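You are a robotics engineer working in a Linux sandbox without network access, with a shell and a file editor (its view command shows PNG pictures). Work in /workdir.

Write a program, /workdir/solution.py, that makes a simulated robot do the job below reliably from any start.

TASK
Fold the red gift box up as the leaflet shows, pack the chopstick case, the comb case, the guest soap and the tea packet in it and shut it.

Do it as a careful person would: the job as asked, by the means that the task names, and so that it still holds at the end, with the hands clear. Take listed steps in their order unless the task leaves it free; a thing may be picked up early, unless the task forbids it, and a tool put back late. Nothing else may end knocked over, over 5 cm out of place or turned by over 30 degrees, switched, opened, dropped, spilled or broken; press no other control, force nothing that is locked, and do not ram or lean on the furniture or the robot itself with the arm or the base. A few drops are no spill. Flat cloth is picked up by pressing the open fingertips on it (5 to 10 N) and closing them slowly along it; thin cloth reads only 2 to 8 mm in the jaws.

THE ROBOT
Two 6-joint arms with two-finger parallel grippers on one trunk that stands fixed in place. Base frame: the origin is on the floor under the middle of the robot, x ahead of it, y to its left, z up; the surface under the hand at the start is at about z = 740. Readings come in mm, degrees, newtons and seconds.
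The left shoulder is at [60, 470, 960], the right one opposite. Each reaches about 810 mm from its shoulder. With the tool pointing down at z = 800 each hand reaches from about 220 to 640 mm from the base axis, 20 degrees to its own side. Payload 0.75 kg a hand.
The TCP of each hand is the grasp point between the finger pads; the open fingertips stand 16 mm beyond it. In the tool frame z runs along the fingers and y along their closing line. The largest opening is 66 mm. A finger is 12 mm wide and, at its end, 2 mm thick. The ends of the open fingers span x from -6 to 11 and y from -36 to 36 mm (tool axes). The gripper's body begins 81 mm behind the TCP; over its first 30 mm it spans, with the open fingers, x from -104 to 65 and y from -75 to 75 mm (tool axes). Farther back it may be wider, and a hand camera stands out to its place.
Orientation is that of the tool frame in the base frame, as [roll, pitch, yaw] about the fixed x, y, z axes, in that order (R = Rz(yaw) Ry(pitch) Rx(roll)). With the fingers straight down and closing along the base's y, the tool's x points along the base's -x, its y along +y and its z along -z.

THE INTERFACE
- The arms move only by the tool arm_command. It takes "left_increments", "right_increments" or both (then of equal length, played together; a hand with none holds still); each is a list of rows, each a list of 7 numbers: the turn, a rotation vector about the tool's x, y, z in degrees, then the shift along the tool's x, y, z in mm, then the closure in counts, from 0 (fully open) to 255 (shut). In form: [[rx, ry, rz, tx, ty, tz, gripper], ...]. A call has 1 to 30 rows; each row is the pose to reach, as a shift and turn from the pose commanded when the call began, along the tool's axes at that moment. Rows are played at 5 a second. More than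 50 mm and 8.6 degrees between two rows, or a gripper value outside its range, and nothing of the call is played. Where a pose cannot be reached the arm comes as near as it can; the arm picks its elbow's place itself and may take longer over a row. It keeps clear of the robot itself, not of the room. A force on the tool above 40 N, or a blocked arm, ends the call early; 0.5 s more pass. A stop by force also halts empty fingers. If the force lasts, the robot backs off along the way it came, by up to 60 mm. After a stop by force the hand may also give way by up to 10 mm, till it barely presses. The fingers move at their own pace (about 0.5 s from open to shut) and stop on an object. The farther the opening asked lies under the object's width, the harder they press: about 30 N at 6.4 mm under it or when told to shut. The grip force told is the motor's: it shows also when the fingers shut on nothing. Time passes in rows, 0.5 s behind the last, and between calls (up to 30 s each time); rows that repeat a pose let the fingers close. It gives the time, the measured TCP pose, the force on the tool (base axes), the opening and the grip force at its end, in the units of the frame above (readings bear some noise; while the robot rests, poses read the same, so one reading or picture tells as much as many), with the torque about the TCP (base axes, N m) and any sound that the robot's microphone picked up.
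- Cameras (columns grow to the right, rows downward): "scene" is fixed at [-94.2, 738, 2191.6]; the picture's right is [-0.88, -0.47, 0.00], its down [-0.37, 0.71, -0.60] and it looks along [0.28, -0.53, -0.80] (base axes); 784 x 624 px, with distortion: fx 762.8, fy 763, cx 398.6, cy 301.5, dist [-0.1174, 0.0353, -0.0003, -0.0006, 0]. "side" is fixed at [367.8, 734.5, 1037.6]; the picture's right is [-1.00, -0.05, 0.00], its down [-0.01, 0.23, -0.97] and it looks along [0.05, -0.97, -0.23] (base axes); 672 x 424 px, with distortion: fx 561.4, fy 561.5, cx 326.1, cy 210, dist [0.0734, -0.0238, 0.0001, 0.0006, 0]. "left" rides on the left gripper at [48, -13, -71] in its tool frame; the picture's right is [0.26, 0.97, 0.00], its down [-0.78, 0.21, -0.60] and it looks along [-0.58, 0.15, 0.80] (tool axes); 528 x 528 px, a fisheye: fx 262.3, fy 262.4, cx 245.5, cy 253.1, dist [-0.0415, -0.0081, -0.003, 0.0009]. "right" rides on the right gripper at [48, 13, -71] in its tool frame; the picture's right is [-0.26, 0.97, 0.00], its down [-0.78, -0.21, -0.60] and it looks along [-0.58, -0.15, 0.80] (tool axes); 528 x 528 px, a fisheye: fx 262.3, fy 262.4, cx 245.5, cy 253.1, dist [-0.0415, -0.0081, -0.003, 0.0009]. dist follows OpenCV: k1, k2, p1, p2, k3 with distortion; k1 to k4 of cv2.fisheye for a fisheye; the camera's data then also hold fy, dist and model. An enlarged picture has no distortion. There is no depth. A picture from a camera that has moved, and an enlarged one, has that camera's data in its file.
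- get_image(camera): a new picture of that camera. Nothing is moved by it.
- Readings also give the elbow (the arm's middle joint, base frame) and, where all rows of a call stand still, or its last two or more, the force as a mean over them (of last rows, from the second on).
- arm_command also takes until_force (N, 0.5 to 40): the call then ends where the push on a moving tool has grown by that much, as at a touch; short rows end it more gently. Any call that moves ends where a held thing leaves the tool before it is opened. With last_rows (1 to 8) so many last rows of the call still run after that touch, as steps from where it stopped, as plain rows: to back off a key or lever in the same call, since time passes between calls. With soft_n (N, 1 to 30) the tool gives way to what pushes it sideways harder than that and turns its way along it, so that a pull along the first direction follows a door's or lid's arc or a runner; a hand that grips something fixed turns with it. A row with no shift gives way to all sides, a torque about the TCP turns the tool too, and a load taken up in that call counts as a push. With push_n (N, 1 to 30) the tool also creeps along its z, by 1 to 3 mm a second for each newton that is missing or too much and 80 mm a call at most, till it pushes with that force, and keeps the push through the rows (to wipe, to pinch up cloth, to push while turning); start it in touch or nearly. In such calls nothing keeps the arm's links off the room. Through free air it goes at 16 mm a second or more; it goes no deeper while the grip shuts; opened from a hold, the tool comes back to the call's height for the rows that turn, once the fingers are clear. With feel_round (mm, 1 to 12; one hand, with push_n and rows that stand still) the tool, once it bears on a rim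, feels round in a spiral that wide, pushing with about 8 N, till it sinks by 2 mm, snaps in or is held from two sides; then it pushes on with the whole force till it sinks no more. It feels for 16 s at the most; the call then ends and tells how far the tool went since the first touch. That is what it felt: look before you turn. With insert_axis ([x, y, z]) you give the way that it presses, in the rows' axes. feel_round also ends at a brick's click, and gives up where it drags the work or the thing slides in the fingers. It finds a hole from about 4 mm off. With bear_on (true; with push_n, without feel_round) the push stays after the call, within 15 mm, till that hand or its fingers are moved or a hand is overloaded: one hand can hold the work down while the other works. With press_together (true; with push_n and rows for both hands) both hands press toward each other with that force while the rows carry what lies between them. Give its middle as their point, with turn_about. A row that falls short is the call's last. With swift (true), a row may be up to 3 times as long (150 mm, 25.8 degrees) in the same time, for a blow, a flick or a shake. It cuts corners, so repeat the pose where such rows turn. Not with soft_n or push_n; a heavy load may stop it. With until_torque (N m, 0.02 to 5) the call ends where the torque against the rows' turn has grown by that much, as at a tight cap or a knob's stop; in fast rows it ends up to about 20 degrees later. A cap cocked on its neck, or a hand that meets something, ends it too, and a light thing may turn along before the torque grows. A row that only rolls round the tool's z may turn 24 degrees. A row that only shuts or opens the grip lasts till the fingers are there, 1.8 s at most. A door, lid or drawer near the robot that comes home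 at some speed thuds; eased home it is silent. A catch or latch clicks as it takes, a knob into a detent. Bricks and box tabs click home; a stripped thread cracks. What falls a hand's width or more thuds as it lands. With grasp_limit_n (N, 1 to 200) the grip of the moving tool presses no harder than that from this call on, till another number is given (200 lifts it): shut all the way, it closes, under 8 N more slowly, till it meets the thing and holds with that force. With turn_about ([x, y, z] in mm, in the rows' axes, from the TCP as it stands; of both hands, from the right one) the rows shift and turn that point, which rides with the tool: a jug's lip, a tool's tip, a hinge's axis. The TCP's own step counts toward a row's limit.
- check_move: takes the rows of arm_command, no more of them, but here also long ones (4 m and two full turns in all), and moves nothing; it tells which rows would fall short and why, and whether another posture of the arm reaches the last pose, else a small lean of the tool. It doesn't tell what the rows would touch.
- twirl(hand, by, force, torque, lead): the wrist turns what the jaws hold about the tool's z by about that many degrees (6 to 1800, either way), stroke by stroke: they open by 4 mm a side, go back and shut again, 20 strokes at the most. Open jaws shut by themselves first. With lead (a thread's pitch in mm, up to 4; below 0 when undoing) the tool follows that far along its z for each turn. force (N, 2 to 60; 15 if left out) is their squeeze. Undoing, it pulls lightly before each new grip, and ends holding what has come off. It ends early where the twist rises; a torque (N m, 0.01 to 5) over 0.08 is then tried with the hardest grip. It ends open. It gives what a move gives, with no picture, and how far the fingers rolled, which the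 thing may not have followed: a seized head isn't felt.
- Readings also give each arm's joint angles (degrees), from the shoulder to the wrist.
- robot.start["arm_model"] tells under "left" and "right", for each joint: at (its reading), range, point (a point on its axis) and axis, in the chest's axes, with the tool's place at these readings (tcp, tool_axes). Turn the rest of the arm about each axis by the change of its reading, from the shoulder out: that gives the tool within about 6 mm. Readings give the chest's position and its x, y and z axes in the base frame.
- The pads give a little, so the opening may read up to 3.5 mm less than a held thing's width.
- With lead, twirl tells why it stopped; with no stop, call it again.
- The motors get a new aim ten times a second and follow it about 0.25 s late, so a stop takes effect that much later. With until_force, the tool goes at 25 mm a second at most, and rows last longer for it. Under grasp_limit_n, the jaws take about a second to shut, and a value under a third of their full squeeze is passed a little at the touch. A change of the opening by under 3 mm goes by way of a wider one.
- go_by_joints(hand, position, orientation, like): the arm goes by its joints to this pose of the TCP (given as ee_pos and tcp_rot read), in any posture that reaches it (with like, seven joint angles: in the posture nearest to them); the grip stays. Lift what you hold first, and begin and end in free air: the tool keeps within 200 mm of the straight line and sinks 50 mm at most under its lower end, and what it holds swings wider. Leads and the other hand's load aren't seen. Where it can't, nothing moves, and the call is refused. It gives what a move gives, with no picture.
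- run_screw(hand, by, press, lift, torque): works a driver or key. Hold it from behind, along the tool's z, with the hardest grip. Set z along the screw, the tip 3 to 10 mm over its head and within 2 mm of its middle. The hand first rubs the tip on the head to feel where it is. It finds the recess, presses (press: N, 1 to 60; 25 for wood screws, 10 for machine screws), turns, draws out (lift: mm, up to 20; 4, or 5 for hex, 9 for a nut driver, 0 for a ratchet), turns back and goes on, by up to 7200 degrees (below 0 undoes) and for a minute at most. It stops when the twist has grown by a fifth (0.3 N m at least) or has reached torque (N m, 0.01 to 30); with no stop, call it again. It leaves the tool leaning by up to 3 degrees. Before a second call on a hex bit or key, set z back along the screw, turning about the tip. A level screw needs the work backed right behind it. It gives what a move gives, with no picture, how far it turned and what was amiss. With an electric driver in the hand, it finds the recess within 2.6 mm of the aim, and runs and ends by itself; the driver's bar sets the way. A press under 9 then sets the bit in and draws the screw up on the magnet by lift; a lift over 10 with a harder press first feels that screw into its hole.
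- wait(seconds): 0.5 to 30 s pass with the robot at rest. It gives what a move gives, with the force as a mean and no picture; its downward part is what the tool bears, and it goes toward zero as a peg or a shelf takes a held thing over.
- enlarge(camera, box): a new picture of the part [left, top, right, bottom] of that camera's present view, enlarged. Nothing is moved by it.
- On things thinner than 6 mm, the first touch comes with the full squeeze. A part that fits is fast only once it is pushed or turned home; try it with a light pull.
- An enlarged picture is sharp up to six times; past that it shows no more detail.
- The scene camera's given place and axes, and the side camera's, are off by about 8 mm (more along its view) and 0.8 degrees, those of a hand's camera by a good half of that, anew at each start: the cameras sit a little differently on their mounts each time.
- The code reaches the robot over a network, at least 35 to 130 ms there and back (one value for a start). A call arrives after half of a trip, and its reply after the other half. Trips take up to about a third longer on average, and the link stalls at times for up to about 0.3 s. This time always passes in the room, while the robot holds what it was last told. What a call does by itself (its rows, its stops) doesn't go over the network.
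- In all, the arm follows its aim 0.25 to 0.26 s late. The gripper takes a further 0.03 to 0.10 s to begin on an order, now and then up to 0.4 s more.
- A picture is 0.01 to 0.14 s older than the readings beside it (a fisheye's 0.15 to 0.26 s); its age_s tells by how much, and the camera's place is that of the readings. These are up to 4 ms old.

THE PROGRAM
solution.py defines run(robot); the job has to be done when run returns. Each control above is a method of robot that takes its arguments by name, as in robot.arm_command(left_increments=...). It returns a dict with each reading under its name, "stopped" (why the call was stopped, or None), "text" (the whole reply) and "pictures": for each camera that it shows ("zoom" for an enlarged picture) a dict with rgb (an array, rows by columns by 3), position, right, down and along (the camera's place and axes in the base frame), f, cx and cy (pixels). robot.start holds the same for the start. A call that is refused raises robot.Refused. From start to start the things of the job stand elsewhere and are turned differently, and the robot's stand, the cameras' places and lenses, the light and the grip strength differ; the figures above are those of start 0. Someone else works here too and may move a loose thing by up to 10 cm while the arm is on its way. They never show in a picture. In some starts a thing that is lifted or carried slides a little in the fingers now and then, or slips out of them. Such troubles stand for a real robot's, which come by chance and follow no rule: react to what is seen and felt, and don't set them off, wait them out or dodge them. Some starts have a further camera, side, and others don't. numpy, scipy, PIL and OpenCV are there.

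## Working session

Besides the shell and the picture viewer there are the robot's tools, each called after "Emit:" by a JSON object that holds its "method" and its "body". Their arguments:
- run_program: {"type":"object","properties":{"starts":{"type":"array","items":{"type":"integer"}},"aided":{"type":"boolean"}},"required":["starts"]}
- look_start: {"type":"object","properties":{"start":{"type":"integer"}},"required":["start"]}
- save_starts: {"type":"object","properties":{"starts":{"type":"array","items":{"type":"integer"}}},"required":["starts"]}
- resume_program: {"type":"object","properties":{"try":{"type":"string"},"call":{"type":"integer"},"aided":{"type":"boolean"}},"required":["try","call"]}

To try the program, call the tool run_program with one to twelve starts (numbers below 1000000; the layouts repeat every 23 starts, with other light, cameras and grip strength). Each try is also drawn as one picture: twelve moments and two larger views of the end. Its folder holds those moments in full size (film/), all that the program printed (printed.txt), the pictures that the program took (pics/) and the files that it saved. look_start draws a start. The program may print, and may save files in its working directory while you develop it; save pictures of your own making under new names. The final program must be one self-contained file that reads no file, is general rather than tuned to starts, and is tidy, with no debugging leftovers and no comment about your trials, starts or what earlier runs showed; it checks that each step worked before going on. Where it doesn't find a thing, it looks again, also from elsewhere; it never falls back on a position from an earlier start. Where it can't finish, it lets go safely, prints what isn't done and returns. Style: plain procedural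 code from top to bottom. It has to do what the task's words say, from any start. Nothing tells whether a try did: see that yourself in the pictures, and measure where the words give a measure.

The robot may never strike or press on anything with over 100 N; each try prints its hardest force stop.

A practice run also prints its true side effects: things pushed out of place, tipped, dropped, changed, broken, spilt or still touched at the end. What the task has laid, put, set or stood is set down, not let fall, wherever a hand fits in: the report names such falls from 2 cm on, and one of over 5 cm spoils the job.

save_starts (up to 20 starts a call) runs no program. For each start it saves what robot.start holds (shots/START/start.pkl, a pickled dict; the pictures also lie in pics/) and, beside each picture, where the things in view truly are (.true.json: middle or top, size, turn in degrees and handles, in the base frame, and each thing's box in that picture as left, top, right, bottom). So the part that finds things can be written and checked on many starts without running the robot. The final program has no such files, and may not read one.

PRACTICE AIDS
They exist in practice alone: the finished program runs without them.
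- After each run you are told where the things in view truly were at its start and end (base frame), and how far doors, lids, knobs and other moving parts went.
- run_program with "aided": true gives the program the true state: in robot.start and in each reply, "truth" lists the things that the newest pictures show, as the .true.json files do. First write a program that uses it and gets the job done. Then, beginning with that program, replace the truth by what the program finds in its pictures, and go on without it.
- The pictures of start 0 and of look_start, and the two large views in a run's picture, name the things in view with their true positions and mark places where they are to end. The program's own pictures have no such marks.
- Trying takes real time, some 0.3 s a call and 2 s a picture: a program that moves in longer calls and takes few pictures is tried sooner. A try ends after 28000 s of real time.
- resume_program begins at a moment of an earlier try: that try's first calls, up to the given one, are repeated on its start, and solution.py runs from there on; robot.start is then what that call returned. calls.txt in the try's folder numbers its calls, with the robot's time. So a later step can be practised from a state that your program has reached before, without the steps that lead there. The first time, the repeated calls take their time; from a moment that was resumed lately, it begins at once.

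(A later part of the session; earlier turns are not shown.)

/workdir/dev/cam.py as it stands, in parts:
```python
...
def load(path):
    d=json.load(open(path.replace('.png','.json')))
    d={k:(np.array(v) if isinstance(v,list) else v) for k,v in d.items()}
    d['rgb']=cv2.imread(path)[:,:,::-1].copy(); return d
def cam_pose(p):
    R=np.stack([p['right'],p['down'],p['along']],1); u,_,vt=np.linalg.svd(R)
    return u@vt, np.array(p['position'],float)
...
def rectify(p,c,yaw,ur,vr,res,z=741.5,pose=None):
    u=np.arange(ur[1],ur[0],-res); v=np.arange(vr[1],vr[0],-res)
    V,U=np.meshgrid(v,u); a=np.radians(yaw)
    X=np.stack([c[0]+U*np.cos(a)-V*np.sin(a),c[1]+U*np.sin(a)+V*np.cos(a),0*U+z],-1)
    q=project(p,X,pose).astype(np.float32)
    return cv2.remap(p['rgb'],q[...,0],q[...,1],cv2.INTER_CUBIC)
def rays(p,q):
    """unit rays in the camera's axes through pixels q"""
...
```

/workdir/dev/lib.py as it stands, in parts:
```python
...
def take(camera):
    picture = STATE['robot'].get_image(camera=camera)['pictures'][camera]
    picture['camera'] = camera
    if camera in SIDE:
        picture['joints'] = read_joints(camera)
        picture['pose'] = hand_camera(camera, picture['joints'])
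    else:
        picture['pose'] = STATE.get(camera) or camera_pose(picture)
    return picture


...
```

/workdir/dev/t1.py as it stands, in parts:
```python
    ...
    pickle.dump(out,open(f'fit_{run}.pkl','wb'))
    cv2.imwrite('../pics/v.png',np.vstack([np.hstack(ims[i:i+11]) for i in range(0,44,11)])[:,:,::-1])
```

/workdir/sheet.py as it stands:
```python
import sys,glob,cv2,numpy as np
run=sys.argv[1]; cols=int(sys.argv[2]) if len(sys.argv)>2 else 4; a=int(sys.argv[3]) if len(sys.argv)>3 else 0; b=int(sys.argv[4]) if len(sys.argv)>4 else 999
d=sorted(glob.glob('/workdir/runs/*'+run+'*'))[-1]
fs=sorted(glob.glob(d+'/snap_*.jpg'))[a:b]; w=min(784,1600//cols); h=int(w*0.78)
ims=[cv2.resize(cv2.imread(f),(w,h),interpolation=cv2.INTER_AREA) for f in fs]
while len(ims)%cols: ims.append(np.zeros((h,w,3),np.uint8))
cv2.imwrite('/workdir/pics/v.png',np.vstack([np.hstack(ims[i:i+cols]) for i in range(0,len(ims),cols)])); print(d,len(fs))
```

```bash
cd /workdir; head -32 runs/012_start11/printed.txt | cut -c1-260; python3 sheet.py 012 2 0 2
```

```text
left (8, np.float64(0.649133450498311))
[ 0.7  0.1  0.  -1.6  0.2 -2. ] [-0.3  1.5 -0.6] [ 0.2  4.3 -3.5 -0.6 -0.3 -0.1] [0.8 9.1 3.7 2.7 0.8 3. ] [0.  1.5 1.3 3.  3.6 0. ]
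right (8, np.float64(0.7894880701123161))
[-0.8 -0.1  0.4 -0.   2.4  1.7] [ 5.   4.8 -4. ] [-0.5  0.8 -2.3 -0.3 -0.6  0. ] [0.9 8.  3.2 2.7 2.3 3. ] [0.  1.5 1.3 3.  2.6 0. ]
CHECKPOINT cal 52
  TEXT 53 right hand out of reach, approached as far as the arm can: row 13 (row 13: the arm would meet the robot's body; short by 26.0 mm and 5.0 degrees)
      left tip [-96.3 171.2 122.4] aim [-0. 50. 60.] F [-6.5  3.1  2. ] gap 0.0
      right tip [ -83.9 -130.9  106.4] aim [-130.  -60.   60.] F [ 1.4 -5.1  1.8] gap 0.0
      left tip [-103.7  169.9   78.6] aim [ 0. 50. 10.] F [1.5 0.3 3.3] gap 0.0
      left tip [-104.7  170.2   72.1] aim [-0. 50.  4.] F [1.  0.  2.8] gap 0.0
      left tip [-105.4  168.8   70.7] aim [ 0. 50.  2.] F [0.9 0.6 3.5] gap 0.0
      left tip [-105.5  169.    69.1] aim [-0. 50. -0.] F [2.3 0.8 4.3] gap 0.0
      left tip [-107.2  169.6   66.4] aim [-0. 50. -2.] F [0.2 0.3 2.2] gap 0.0
      left tip [-107.2  169.3   66. ] aim [ 0. 50. -4.] F [1.  0.4 3. ] gap 0.0
      left tip [-108.6  169.5   61.9] aim [-0. 50. -8.] F [0.7 0.4 3.3] gap 0.0
  TEXT 61 right hand out of reach, approached as far as the arm can: row 5 (row 5: the arm would meet the robot's body; short by 4.0 mm and 0.0 degrees)
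      right tip [ -84.7 -128.1   73.7] aim [-122.  -60.   10.] F [-0.5  0.6  4.1] gap 0.0
  TEXT 62 right hand out of reach, approached as far as the arm can: row 1 (row 1: the arm would meet the robot's body; short by 6.0 mm and 1.0 degrees)
      right tip [ -84.5 -128.1   73.3] aim [-122.  -60.    4.] F [-0.1  0.2  3.7] gap 0.0
      right tip [ -84.5 -128.3   73.3] aim [-122.  -60.    2.] F [-0.9  0.9  3.9] gap 0.0
      right tip [ -84.3 -128.4   73.3] aim [-122.  -60.   -0.] F [-0.8  0.4  2.9] gap 0.0
      right tip [ -84.3 -128.4   73.3] aim [-122.  -60.   -2.] F [-0.5  0.2  2.7] gap 0.0
[66 84s] down | ([340.0, -68.0, 741.0], -24.0, 0) 
      right tip [ -76.8 -131.2   75.2] aim [-116.  -60.   -1.] F [-1.5  7.5 -4.8] gap 0.0
[67 85s]  | ([340.0, -68.0, 741.0], -24.0, 0) 
      right tip [ -73.9 -132.9   74.7] aim [-113.  -60.   -1.] F [-2.8  7.8 -3.5] gap 0.0
[68 86s]  | ([340.0, -68.0, 741.0], -24.0, 0) 
      right tip [ -72.  -133.3   74.5] aim [-111.  -60.   -1.] F [-2.6  7.9 -3.8] gap 0.0
[69 86s]  | ([340.0, -68.0, 741.0], -24.0, 0) 
      right tip [ -69.6 -134.1   74.2] aim [-109.  -60.   -1.] F [-2.9  7.7 -4.2] gap 0.0
[70 87s]  | ([340.0, -68.0, 741.0], -24.0, 0) 
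      right tip [ -70.  -136.    78.1] aim [-108.9  -60.     3.7] F [-0.9  4.9 -4.5] gap 0.0
/workdir/runs/012_start11 2
```

View /workdir/pics/v.png

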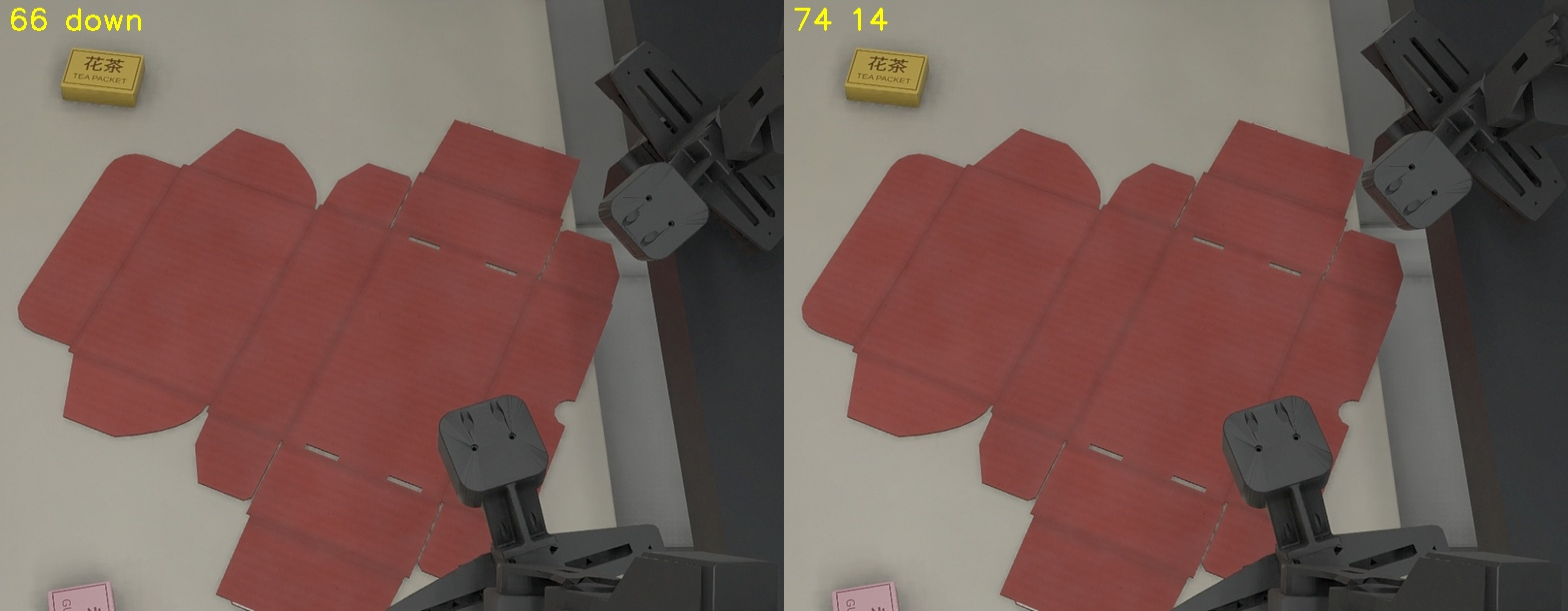

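```bash
cd /workdir/dev; python3 - <<'EOF'
from cam import *
import pickle
ims=[]
for s in (1,3,4,7,10,11,13,15,17,20,21,22):
    p=pickle.load(open(f'../shots/{s}/start.pkl','rb'))['pictures']['scene']
    im=rectify(p,(0,0),0,(100,900),(-620,460),2.7,z=740)
    im=(255*(im/255.)**0.7).astype(np.uint8)
    for x in range(200,900,100):
        y=int((900-x)/2.7); cv2.line(im,(0,y),(999,y),(0,120,255),1); cv2.putText(im,str(x),(0,y-2),0,0.35,(255,255,0))
    for v in range(-600,401,200):
        x=int((460-v)/2.7); cv2.line(im,(x,0),(x,999),(0,120,255),1); cv2.putText(im,str(v),(x+2,10),0,0.35,(255,255,0))
    cv2.putText(im,str(s),(360,280),0,0.8,(0,255,0),2); ims.append(im)
cv2.imwrite('../pics/v.png',np.vstack([np.hstack(ims[i:i+4]) for i in range(0,12,4)])[:,:,::-1])
# plate corners by triangulation
def tri(obs):
    A=np.zeros((3,3));b=np.zeros(3)
    for s,q in obs:
        p=pickle.load(open(f'../shots/{s}/start.pkl','rb'))['pictures']['scene']; R,t=cam_pose(p); d=R@rays(p,q); M=np.eye(3)-np.outer(d,d); A+=M; b+=M@t
    return np.linalg.solve(A,b)
print(tri([(0,(559,208)),(1,(1219-784,93)),(2,(2157-1568,198)),(3,(370,733-624)),(4,(1335-784,769-624)),(5,(2157-1568,712-624))]))
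EOF
```

```text
[ 182.71966186 -603.57147579  825.71583578]
```

View /workdir/pics/v.png

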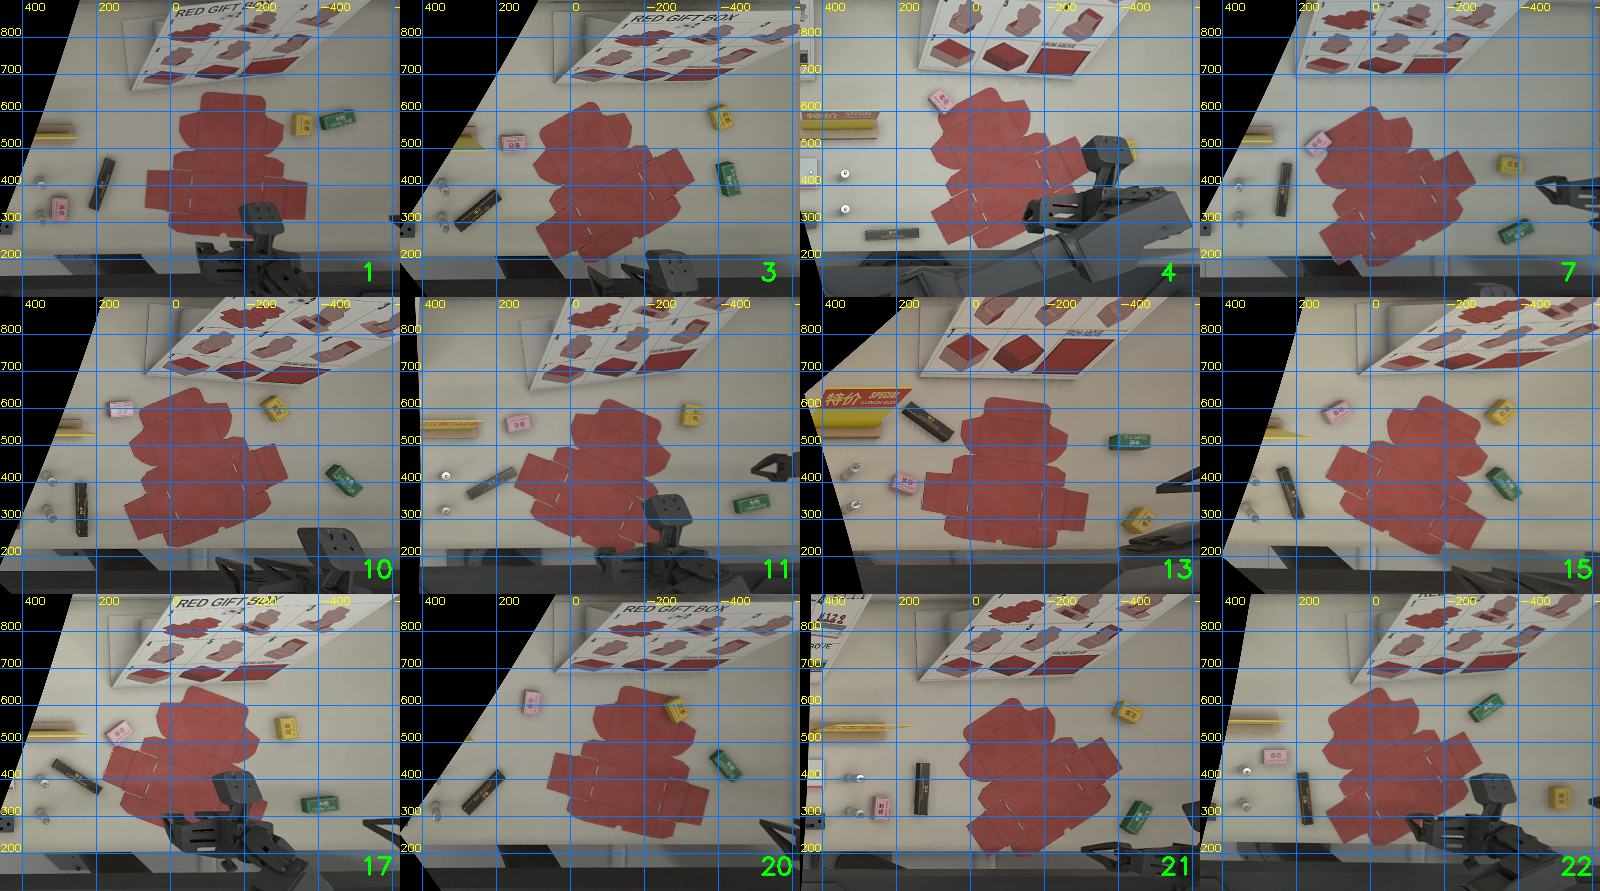

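```bash
cd /workdir && ls -la . src dev runs | head -100 && cat src/a_kin.py src/b_arm.py
```

```text
.:
total 76
drwxr-xr-x  8 agent agent  4096 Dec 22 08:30 .
drwxr-xr-x 22 root  root   4096 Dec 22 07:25 ..
-rw-r--r--  1 agent agent   494 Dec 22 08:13 build.py
drwxr-xr-x  2 agent agent  4096 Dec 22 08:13 dev
-rw-r--r--  1 agent agent  2042 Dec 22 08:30 dry.py
drwxr-xr-x  2 agent agent  4096 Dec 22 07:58 pics
drwxr-xr-x 13 agent agent  4096 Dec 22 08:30 runs
-rw-r--r--  1 agent agent   585 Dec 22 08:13 sheet.py
drwxr-xr-x 25 agent agent  4096 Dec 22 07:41 shots
-rw-r--r--  1 agent agent 24609 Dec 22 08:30 solution.py
drwxr-xr-x  2 agent agent  4096 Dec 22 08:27 src
drwxr-xr-x  3 agent agent  4096 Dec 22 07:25 start0

dev:
total 652
drwxr-xr-x 2 agent agent   4096 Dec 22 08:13 .
drwxr-xr-x 8 agent agent   4096 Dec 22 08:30 ..
-rw-r--r-- 1 agent agent    964 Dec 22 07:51 base0.py
-rw-r--r-- 1 agent agent   4938 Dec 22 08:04 box.py
-rw-r--r-- 1 agent agent   2047 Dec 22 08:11 cam.py
-rw-r--r-- 1 agent agent   2581 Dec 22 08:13 devtools.py
-rw-r--r-- 1 agent agent   1143 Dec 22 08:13 e1.py
-rw-r--r-- 1 agent agent 287874 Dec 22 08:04 fit_008_start5.pkl
-rw-r--r-- 1 agent agent 293990 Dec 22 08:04 fit_008_start9.pkl
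-rw-r--r-- 1 agent agent   1836 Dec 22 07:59 kin.py
-rw-r--r-- 1 agent agent  20873 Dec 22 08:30 lib.py
-rw-r--r-- 1 agent agent    768 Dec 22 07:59 mv.py
-rw-r--r-- 1 agent agent    900 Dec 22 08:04 t1.py
-rw-r--r-- 1 agent agent   2286 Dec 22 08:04 t2.py
-rw-r--r-- 1 agent agent   1892 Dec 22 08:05 t3.py
-rw-r--r-- 1 agent agent    800 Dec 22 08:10 t4.py

runs:
total 52
drwxr-xr-x 13 agent agent 4096 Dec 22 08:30 .
drwxr-xr-x  8 agent agent 4096 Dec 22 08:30 ..
drwxr-xr-x  4 agent agent 4096 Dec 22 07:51 003_start0
drwxr-xr-x  4 agent agent 4096 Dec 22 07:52 004_start0
drwxr-xr-x  4 agent agent 4096 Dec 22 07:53 005_start0
drwxr-xr-x  4 agent agent 4096 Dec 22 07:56 006_start6
drwxr-xr-x  4 agent agent 4096 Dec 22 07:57 007_start15
drwxr-xr-x  4 agent agent 4096 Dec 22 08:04 008_start5
drwxr-xr-x  4 agent agent 4096 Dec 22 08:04 008_start9
drwxr-xr-x  4 agent agent 4096 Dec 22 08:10 009_start9
drwxr-xr-x  4 agent agent 4096 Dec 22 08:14 010_start11
drwxr-xr-x  4 agent agent 4096 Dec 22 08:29 011_start11
drwxr-xr-x  4 agent agent 4096 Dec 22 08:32 012_start11

src:
total 40
drwxr-xr-x 2 agent agent 4096 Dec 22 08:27 .
drwxr-xr-x 8 agent agent 4096 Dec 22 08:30 ..
-rw-r--r-- 1 agent agent 3455 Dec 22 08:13 a_kin.py
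-rw-r--r-- 1 agent agent 6153 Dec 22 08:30 b_arm.py
-rw-r--r-- 1 agent agent 4223 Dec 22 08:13 c_model.py
-rw-r--r-- 1 agent agent 5655 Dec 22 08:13 d_cam.py
-rw-r--r-- 1 agent agent 1387 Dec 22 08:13 e_calib.py
import numpy as np
import cv2
from scipy.ndimage import map_coordinates
from scipy.optimize import least_squares
from scipy.spatial.transform import Rotation

# ---------------------------------------------------------------- geometry

X, Y, Z = np.eye(3)
TABLE = 740.0
SIDE = {'left': 1, 'right': -1}
OTHER = {'left': 'right', 'right': 'left'}
TIP = np.array([3.1, 0.0, 16.0])
FLANGE = np.array([[0, 0, 1], [0, 1, 0], [-1, 0, 0.0]])
LINKS = np.array([[0, 0, 0], [59.55, 0, 300], [200, 0, 0], [100, 0, 0], [104.7, 0, 0], [95, 0, 0]])
LIMITS = np.array([[-175, 175], [-104, 70], [2, 178], [-175, 175], [-105, 126], [-175, 175.0]])


class Failed(Exception):
    """A step that could not be done."""


def vec(*values):
    return np.array(values, float)


def unit(v):
    return v / (np.linalg.norm(v) + 1e-12)


def rot(axis, degrees):
    a = np.radians(degrees)
    x, y, z = axis
    k = np.array([[0, -z, y], [z, 0, -x], [-y, x, 0.0]])
    return np.eye(3) + np.sin(a) * k + (1 - np.cos(a)) * k @ k


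def turn(rotvec):
    return rot(unit(np.asarray(rotvec, float)), np.linalg.norm(rotvec))


def turn_vector(R):
    return Rotation.from_matrix(R).as_rotvec(degrees=True)


def tool(azimuth, tilt, spin):
    """Fingers down, spun about the vertical, then the wrist leaned by tilt toward the azimuth."""
    a = np.radians(azimuth)
    return rot((-np.sin(a), np.cos(a), 0), tilt) @ rot(Z, spin) @ np.diag([-1.0, 1, -1])


def chain(hand, q):
    """TCP place and axes, joint places and joint axes for joint angles q."""
    p, R, points, axes = vec(60, 470 * SIDE[hand], 960), np.eye(3), [], []
    for axis, angle, link in zip((Z, Y, Y, X, Y, X), q - vec(0, 0, 90, 0, 0, 0), LINKS):
        points.append(p)
        axes.append(R @ axis)
        R = R @ rot(axis, angle)
        p = p + R @ link
    return p, R @ FLANGE, np.array(points), np.array(axes)


def solve_joints(hand, p, R, near):
    """Joint angles that put the TCP at p with axes R, or None when out of reach."""
    w = p - 199.7 * R[:, 2] - vec(60, 470 * SIDE[hand], 960)
    upper, d = np.hypot(59.55, 300), np.linalg.norm(w)
    if d > upper + 299:
        return None
    bend = np.degrees(np.arctan2(300, 59.55))
    waist = np.degrees(np.arctan2(w[1], w[0]))
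    shoulder = bend - np.degrees(np.arctan2(w[2], np.hypot(w[0], w[1]))
                                 + np.arccos((upper ** 2 + d * d - 9e4) / (2 * upper * d)))
    elbow = 270 - bend - np.degrees(np.arccos((upper ** 2 + 9e4 - d * d) / (600 * upper)))
    M = (rot(Z, waist) @ rot(Y, shoulder + elbow - 90)).T @ R @ FLANGE.T
    a, b, c = np.degrees([np.arctan2(M[1, 0], -M[2, 0]), np.arccos(np.clip(M[0, 0], -1, 1)),
                          np.arctan2(M[0, 1], M[0, 2])])
    options = [vec(waist, shoulder, elbow, a, b, c),
               vec(waist, shoulder, elbow, a % 360 - 180, -b, c % 360 - 180)]
    return min(options, key=lambda q: np.abs(q - near)[3:5].sum())


def gravity_torque(hand, q):
    p, R, points, axes = chain(hand, q)
    masses = ((1, points[1] + 0.69 * (points[2] - points[1]), 0.79),
              (2, points[2] + 0.52 * (points[3] - points[2]), 0.32),
              (3, (points[3] + points[4]) / 2, 0.41), (5, p + R @ vec(-12, 0, -108), 0.81))
    torque = np.zeros(6)
    for last, centre, mass in masses:
        arm = (centre - points[:last + 1]) / 1000
        torque[:last + 1] += 9.81 * mass * (axes[:last + 1, 1] * arm[:, 0] - axes[:last + 1, 0] * arm[:, 1])
    return torque


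# ---------------------------------------------------------------- moving the arms

STATE = {}
ARM = {}
OPEN, SHUT = 0, 255


def begin(robot):
    STATE.update(robot=robot, reply=robot.start)
    for hand in SIDE:
        ARM[hand] = dict(offset=np.zeros(6), shift=np.zeros(3), mount=np.zeros(6), grip=OPEN,
                         band=vec(0.15, 0.82, 0.45, 0.27, 0.28, 0.3), sag=vec(0, 0.16, 0.11, 0.3, 0.3, 0),
                         heading=np.zeros(6), rests=[])
        ARM[hand]['aim'] = ARM[hand]['sent'] = read_joints(hand)


def read_joints(hand):
    reply, s = STATE['reply'], -SIDE[hand]
    coarse = np.array(reply[hand + '_joint angles'], float)[[0, 1, 3, 4, 5, 6]] * vec(s, 1, 1, s, 1, s)
    R = Rotation.from_euler('xyz', reply[hand + '_tcp_rot'], degrees=True).as_matrix()
    fine = solve_joints(hand, np.array(reply[hand + '_ee_pos'], float), R, coarse)
    return coarse if fine is None else np.clip(fine, coarse - 0.06, coarse + 0.06)


def tip_at(hand, q):
    """True place and axes of the fingertips for the joint readings q."""
    p, R = chain(hand, q + ARM[hand]['offset'])[:2]
    return p + R @ TIP + ARM[hand]['shift'], R


def tip(hand):
    return tip_at(hand, read_joints(hand))


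def aim(hand):
    return tip_at(hand, ARM[hand]['aim'])


def joints_for(hand, p, R, near=None):
    """Joint readings at which the fingertips truly have that pose; None if there are none."""
    arm = ARM[hand]
    near = vec(0, 0, 90, 0, 60, 0) if near is None else near + arm['offset']
    q = solve_joints(hand, p - R @ TIP - arm['shift'], R, near)
    if q is None:
        return None
    q = q - arm['offset']
    return q if np.all((q > LIMITS[:, 0] + 2) & (q < LIMITS[:, 1] - 1.5)) else None


def jump(hand, p, R):
    """Go by the joints, which also makes the commanded pose known."""
    q = solve_joints(hand, p, R, vec(0, 0, 90, 0, 60, 0))
    angles = Rotation.from_matrix(R).as_euler('xyz', degrees=True)
    STATE['reply'] = STATE['robot'].go_by_joints(hand=hand, position=p.tolist(), orientation=angles.tolist())
    ARM[hand].update(sent=q, aim=read_joints(hand), heading=np.zeros(6))


def plan(hand, poses, speed):
    """Joint rows along straight pieces through the poses (place, axes), at speed mm/s."""
    q = ARM[hand]['aim']
    p, R = tip_at(hand, q)
    knots, times = [(p, R)], [0.0]
    for p1, R1 in poses:
        R1 = R if R1 is None else R1
        seconds = max(np.linalg.norm(p1 - p) / min(speed, 150),
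                      np.linalg.norm(turn_vector(R1 @ R.T)) / min(30, 0.6 * speed))
        p, R = np.asarray(p1, float), R1
        knots.append((p, R))
        times.append(times[-1] + seconds + 1e-6)
    rows = []
    for t in np.linspace(0, times[-1], int(np.ceil(times[-1] * 5)) + 1)[1:]:
        k = min(np.searchsorted(times, t) - 1, len(times) - 2)
        (p0, R0), (p1, R1) = knots[k], knots[k + 1]
        s = (t - times[k]) / (times[k + 1] - times[k])
        q = joints_for(hand, p0 + s * (p1 - p0), turn(s * turn_vector(R1 @ R0.T)) @ R0, q)
        if q is None:
            raise Failed('the %s hand cannot reach %s' % (hand, np.round(p1)))
        rows.append(q)
    return rows


def split_long_rows(commands):
    result = {hand: [] for hand in commands}
    last = {hand: ARM[hand]['sent'] for hand in commands}
    for row in zip(*commands.values()):
        pieces = 1
        for hand, q in zip(commands, row):
            (p0, R0), (p1, R1) = chain(hand, last[hand])[:2], chain(hand, q)[:2]
            size = max(np.linalg.norm(p1 - p0) / 46, np.linalg.norm(turn_vector(R1 @ R0.T)) / 8)
            pieces = max(pieces, int(np.ceil(size)))
        for hand, q in zip(commands, row):
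            result[hand].extend(np.linspace(last[hand], q, pieces + 1)[1:])
            last[hand] = q
    return result


def play(rows, grips=None, **options):
    """Play joint rows {hand: rows}, each joint led by its friction and held up against its sag."""
    count = max(len(r) for r in rows.values())
    commands = {}
    for hand, qs in rows.items():
        arm, commands[hand] = ARM[hand], []
        arm['grip'] = (grips or {}).get(hand, arm['grip'])
        for q in list(qs) + [qs[-1]] * (count - len(qs)):
            arm['heading'] = np.clip(arm['heading'] + (q - arm['aim']) / 0.04, -1, 1)
            arm['aim'] = q
            commands[hand].append(q + arm['heading'] * arm['band'] - arm['sag'] * gravity_torque(hand, q))
    commands = split_long_rows(commands)
    for first in range(0, len(commands[hand]), 30):
        increments = {}
        for hand in rows:
            p0, R0 = chain(hand, ARM[hand]['sent'])[:2]
            increments[hand + '_increments'] = [
                [*turn_vector(R0.T @ R).tolist(), *(R0.T @ (p - p0)).tolist(), int(ARM[hand]['grip'])]
                for p, R in (chain(hand, q)[:2] for q in commands[hand][first:first + 30])]
            ARM[hand]['sent'] = commands[hand][first:first + 30][-1]
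        STATE['reply'] = STATE['robot'].arm_command(**increments, **options)
        if STATE['reply']['stopped']:
            raise Failed('the arm was stopped: %s' % STATE['reply']['stopped'])


def move(hand, poses, speed=120, grip=None):
    play({hand: plan(hand, poses, speed)}, None if grip is None else {hand: grip})


def move_both(paths, speed=120, grips=None):
    play({hand: plan(hand, poses, speed) for hand, poses in paths.items()}, grips)


def set_grip(hand, grip, **options):
    play({hand: [ARM[hand]['aim']] * 2}, {hand: grip}, **options)


def note_rest(hand):
    """Learn the joints' friction and sag from where the arm has come to rest in free air."""
    arm, q = ARM[hand], read_joints(hand)
    arm['rests'].append((arm['sent'] - q, arm['heading'].copy(), gravity_torque(hand, q)))
    lag, heading, torque = (np.array(v) for v in zip(*arm['rests']))
    for j in (0, 1, 2, 4):
        A = np.vstack([np.stack([heading[:, j], -torque[:, j]], 1), [[0.7, 0], [0, 2.0]]])
        b = np.r_[lag[:, j], 0.7 * arm['band'][j], 2.0 * arm['sag'][j]]
        arm['band'][j], arm['sag'][j] = np.linalg.lstsq(A, b, rcond=None)[0]


def rest(seconds=0.5):
    STATE['reply'] = STATE['robot'].wait(seconds=seconds)
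```

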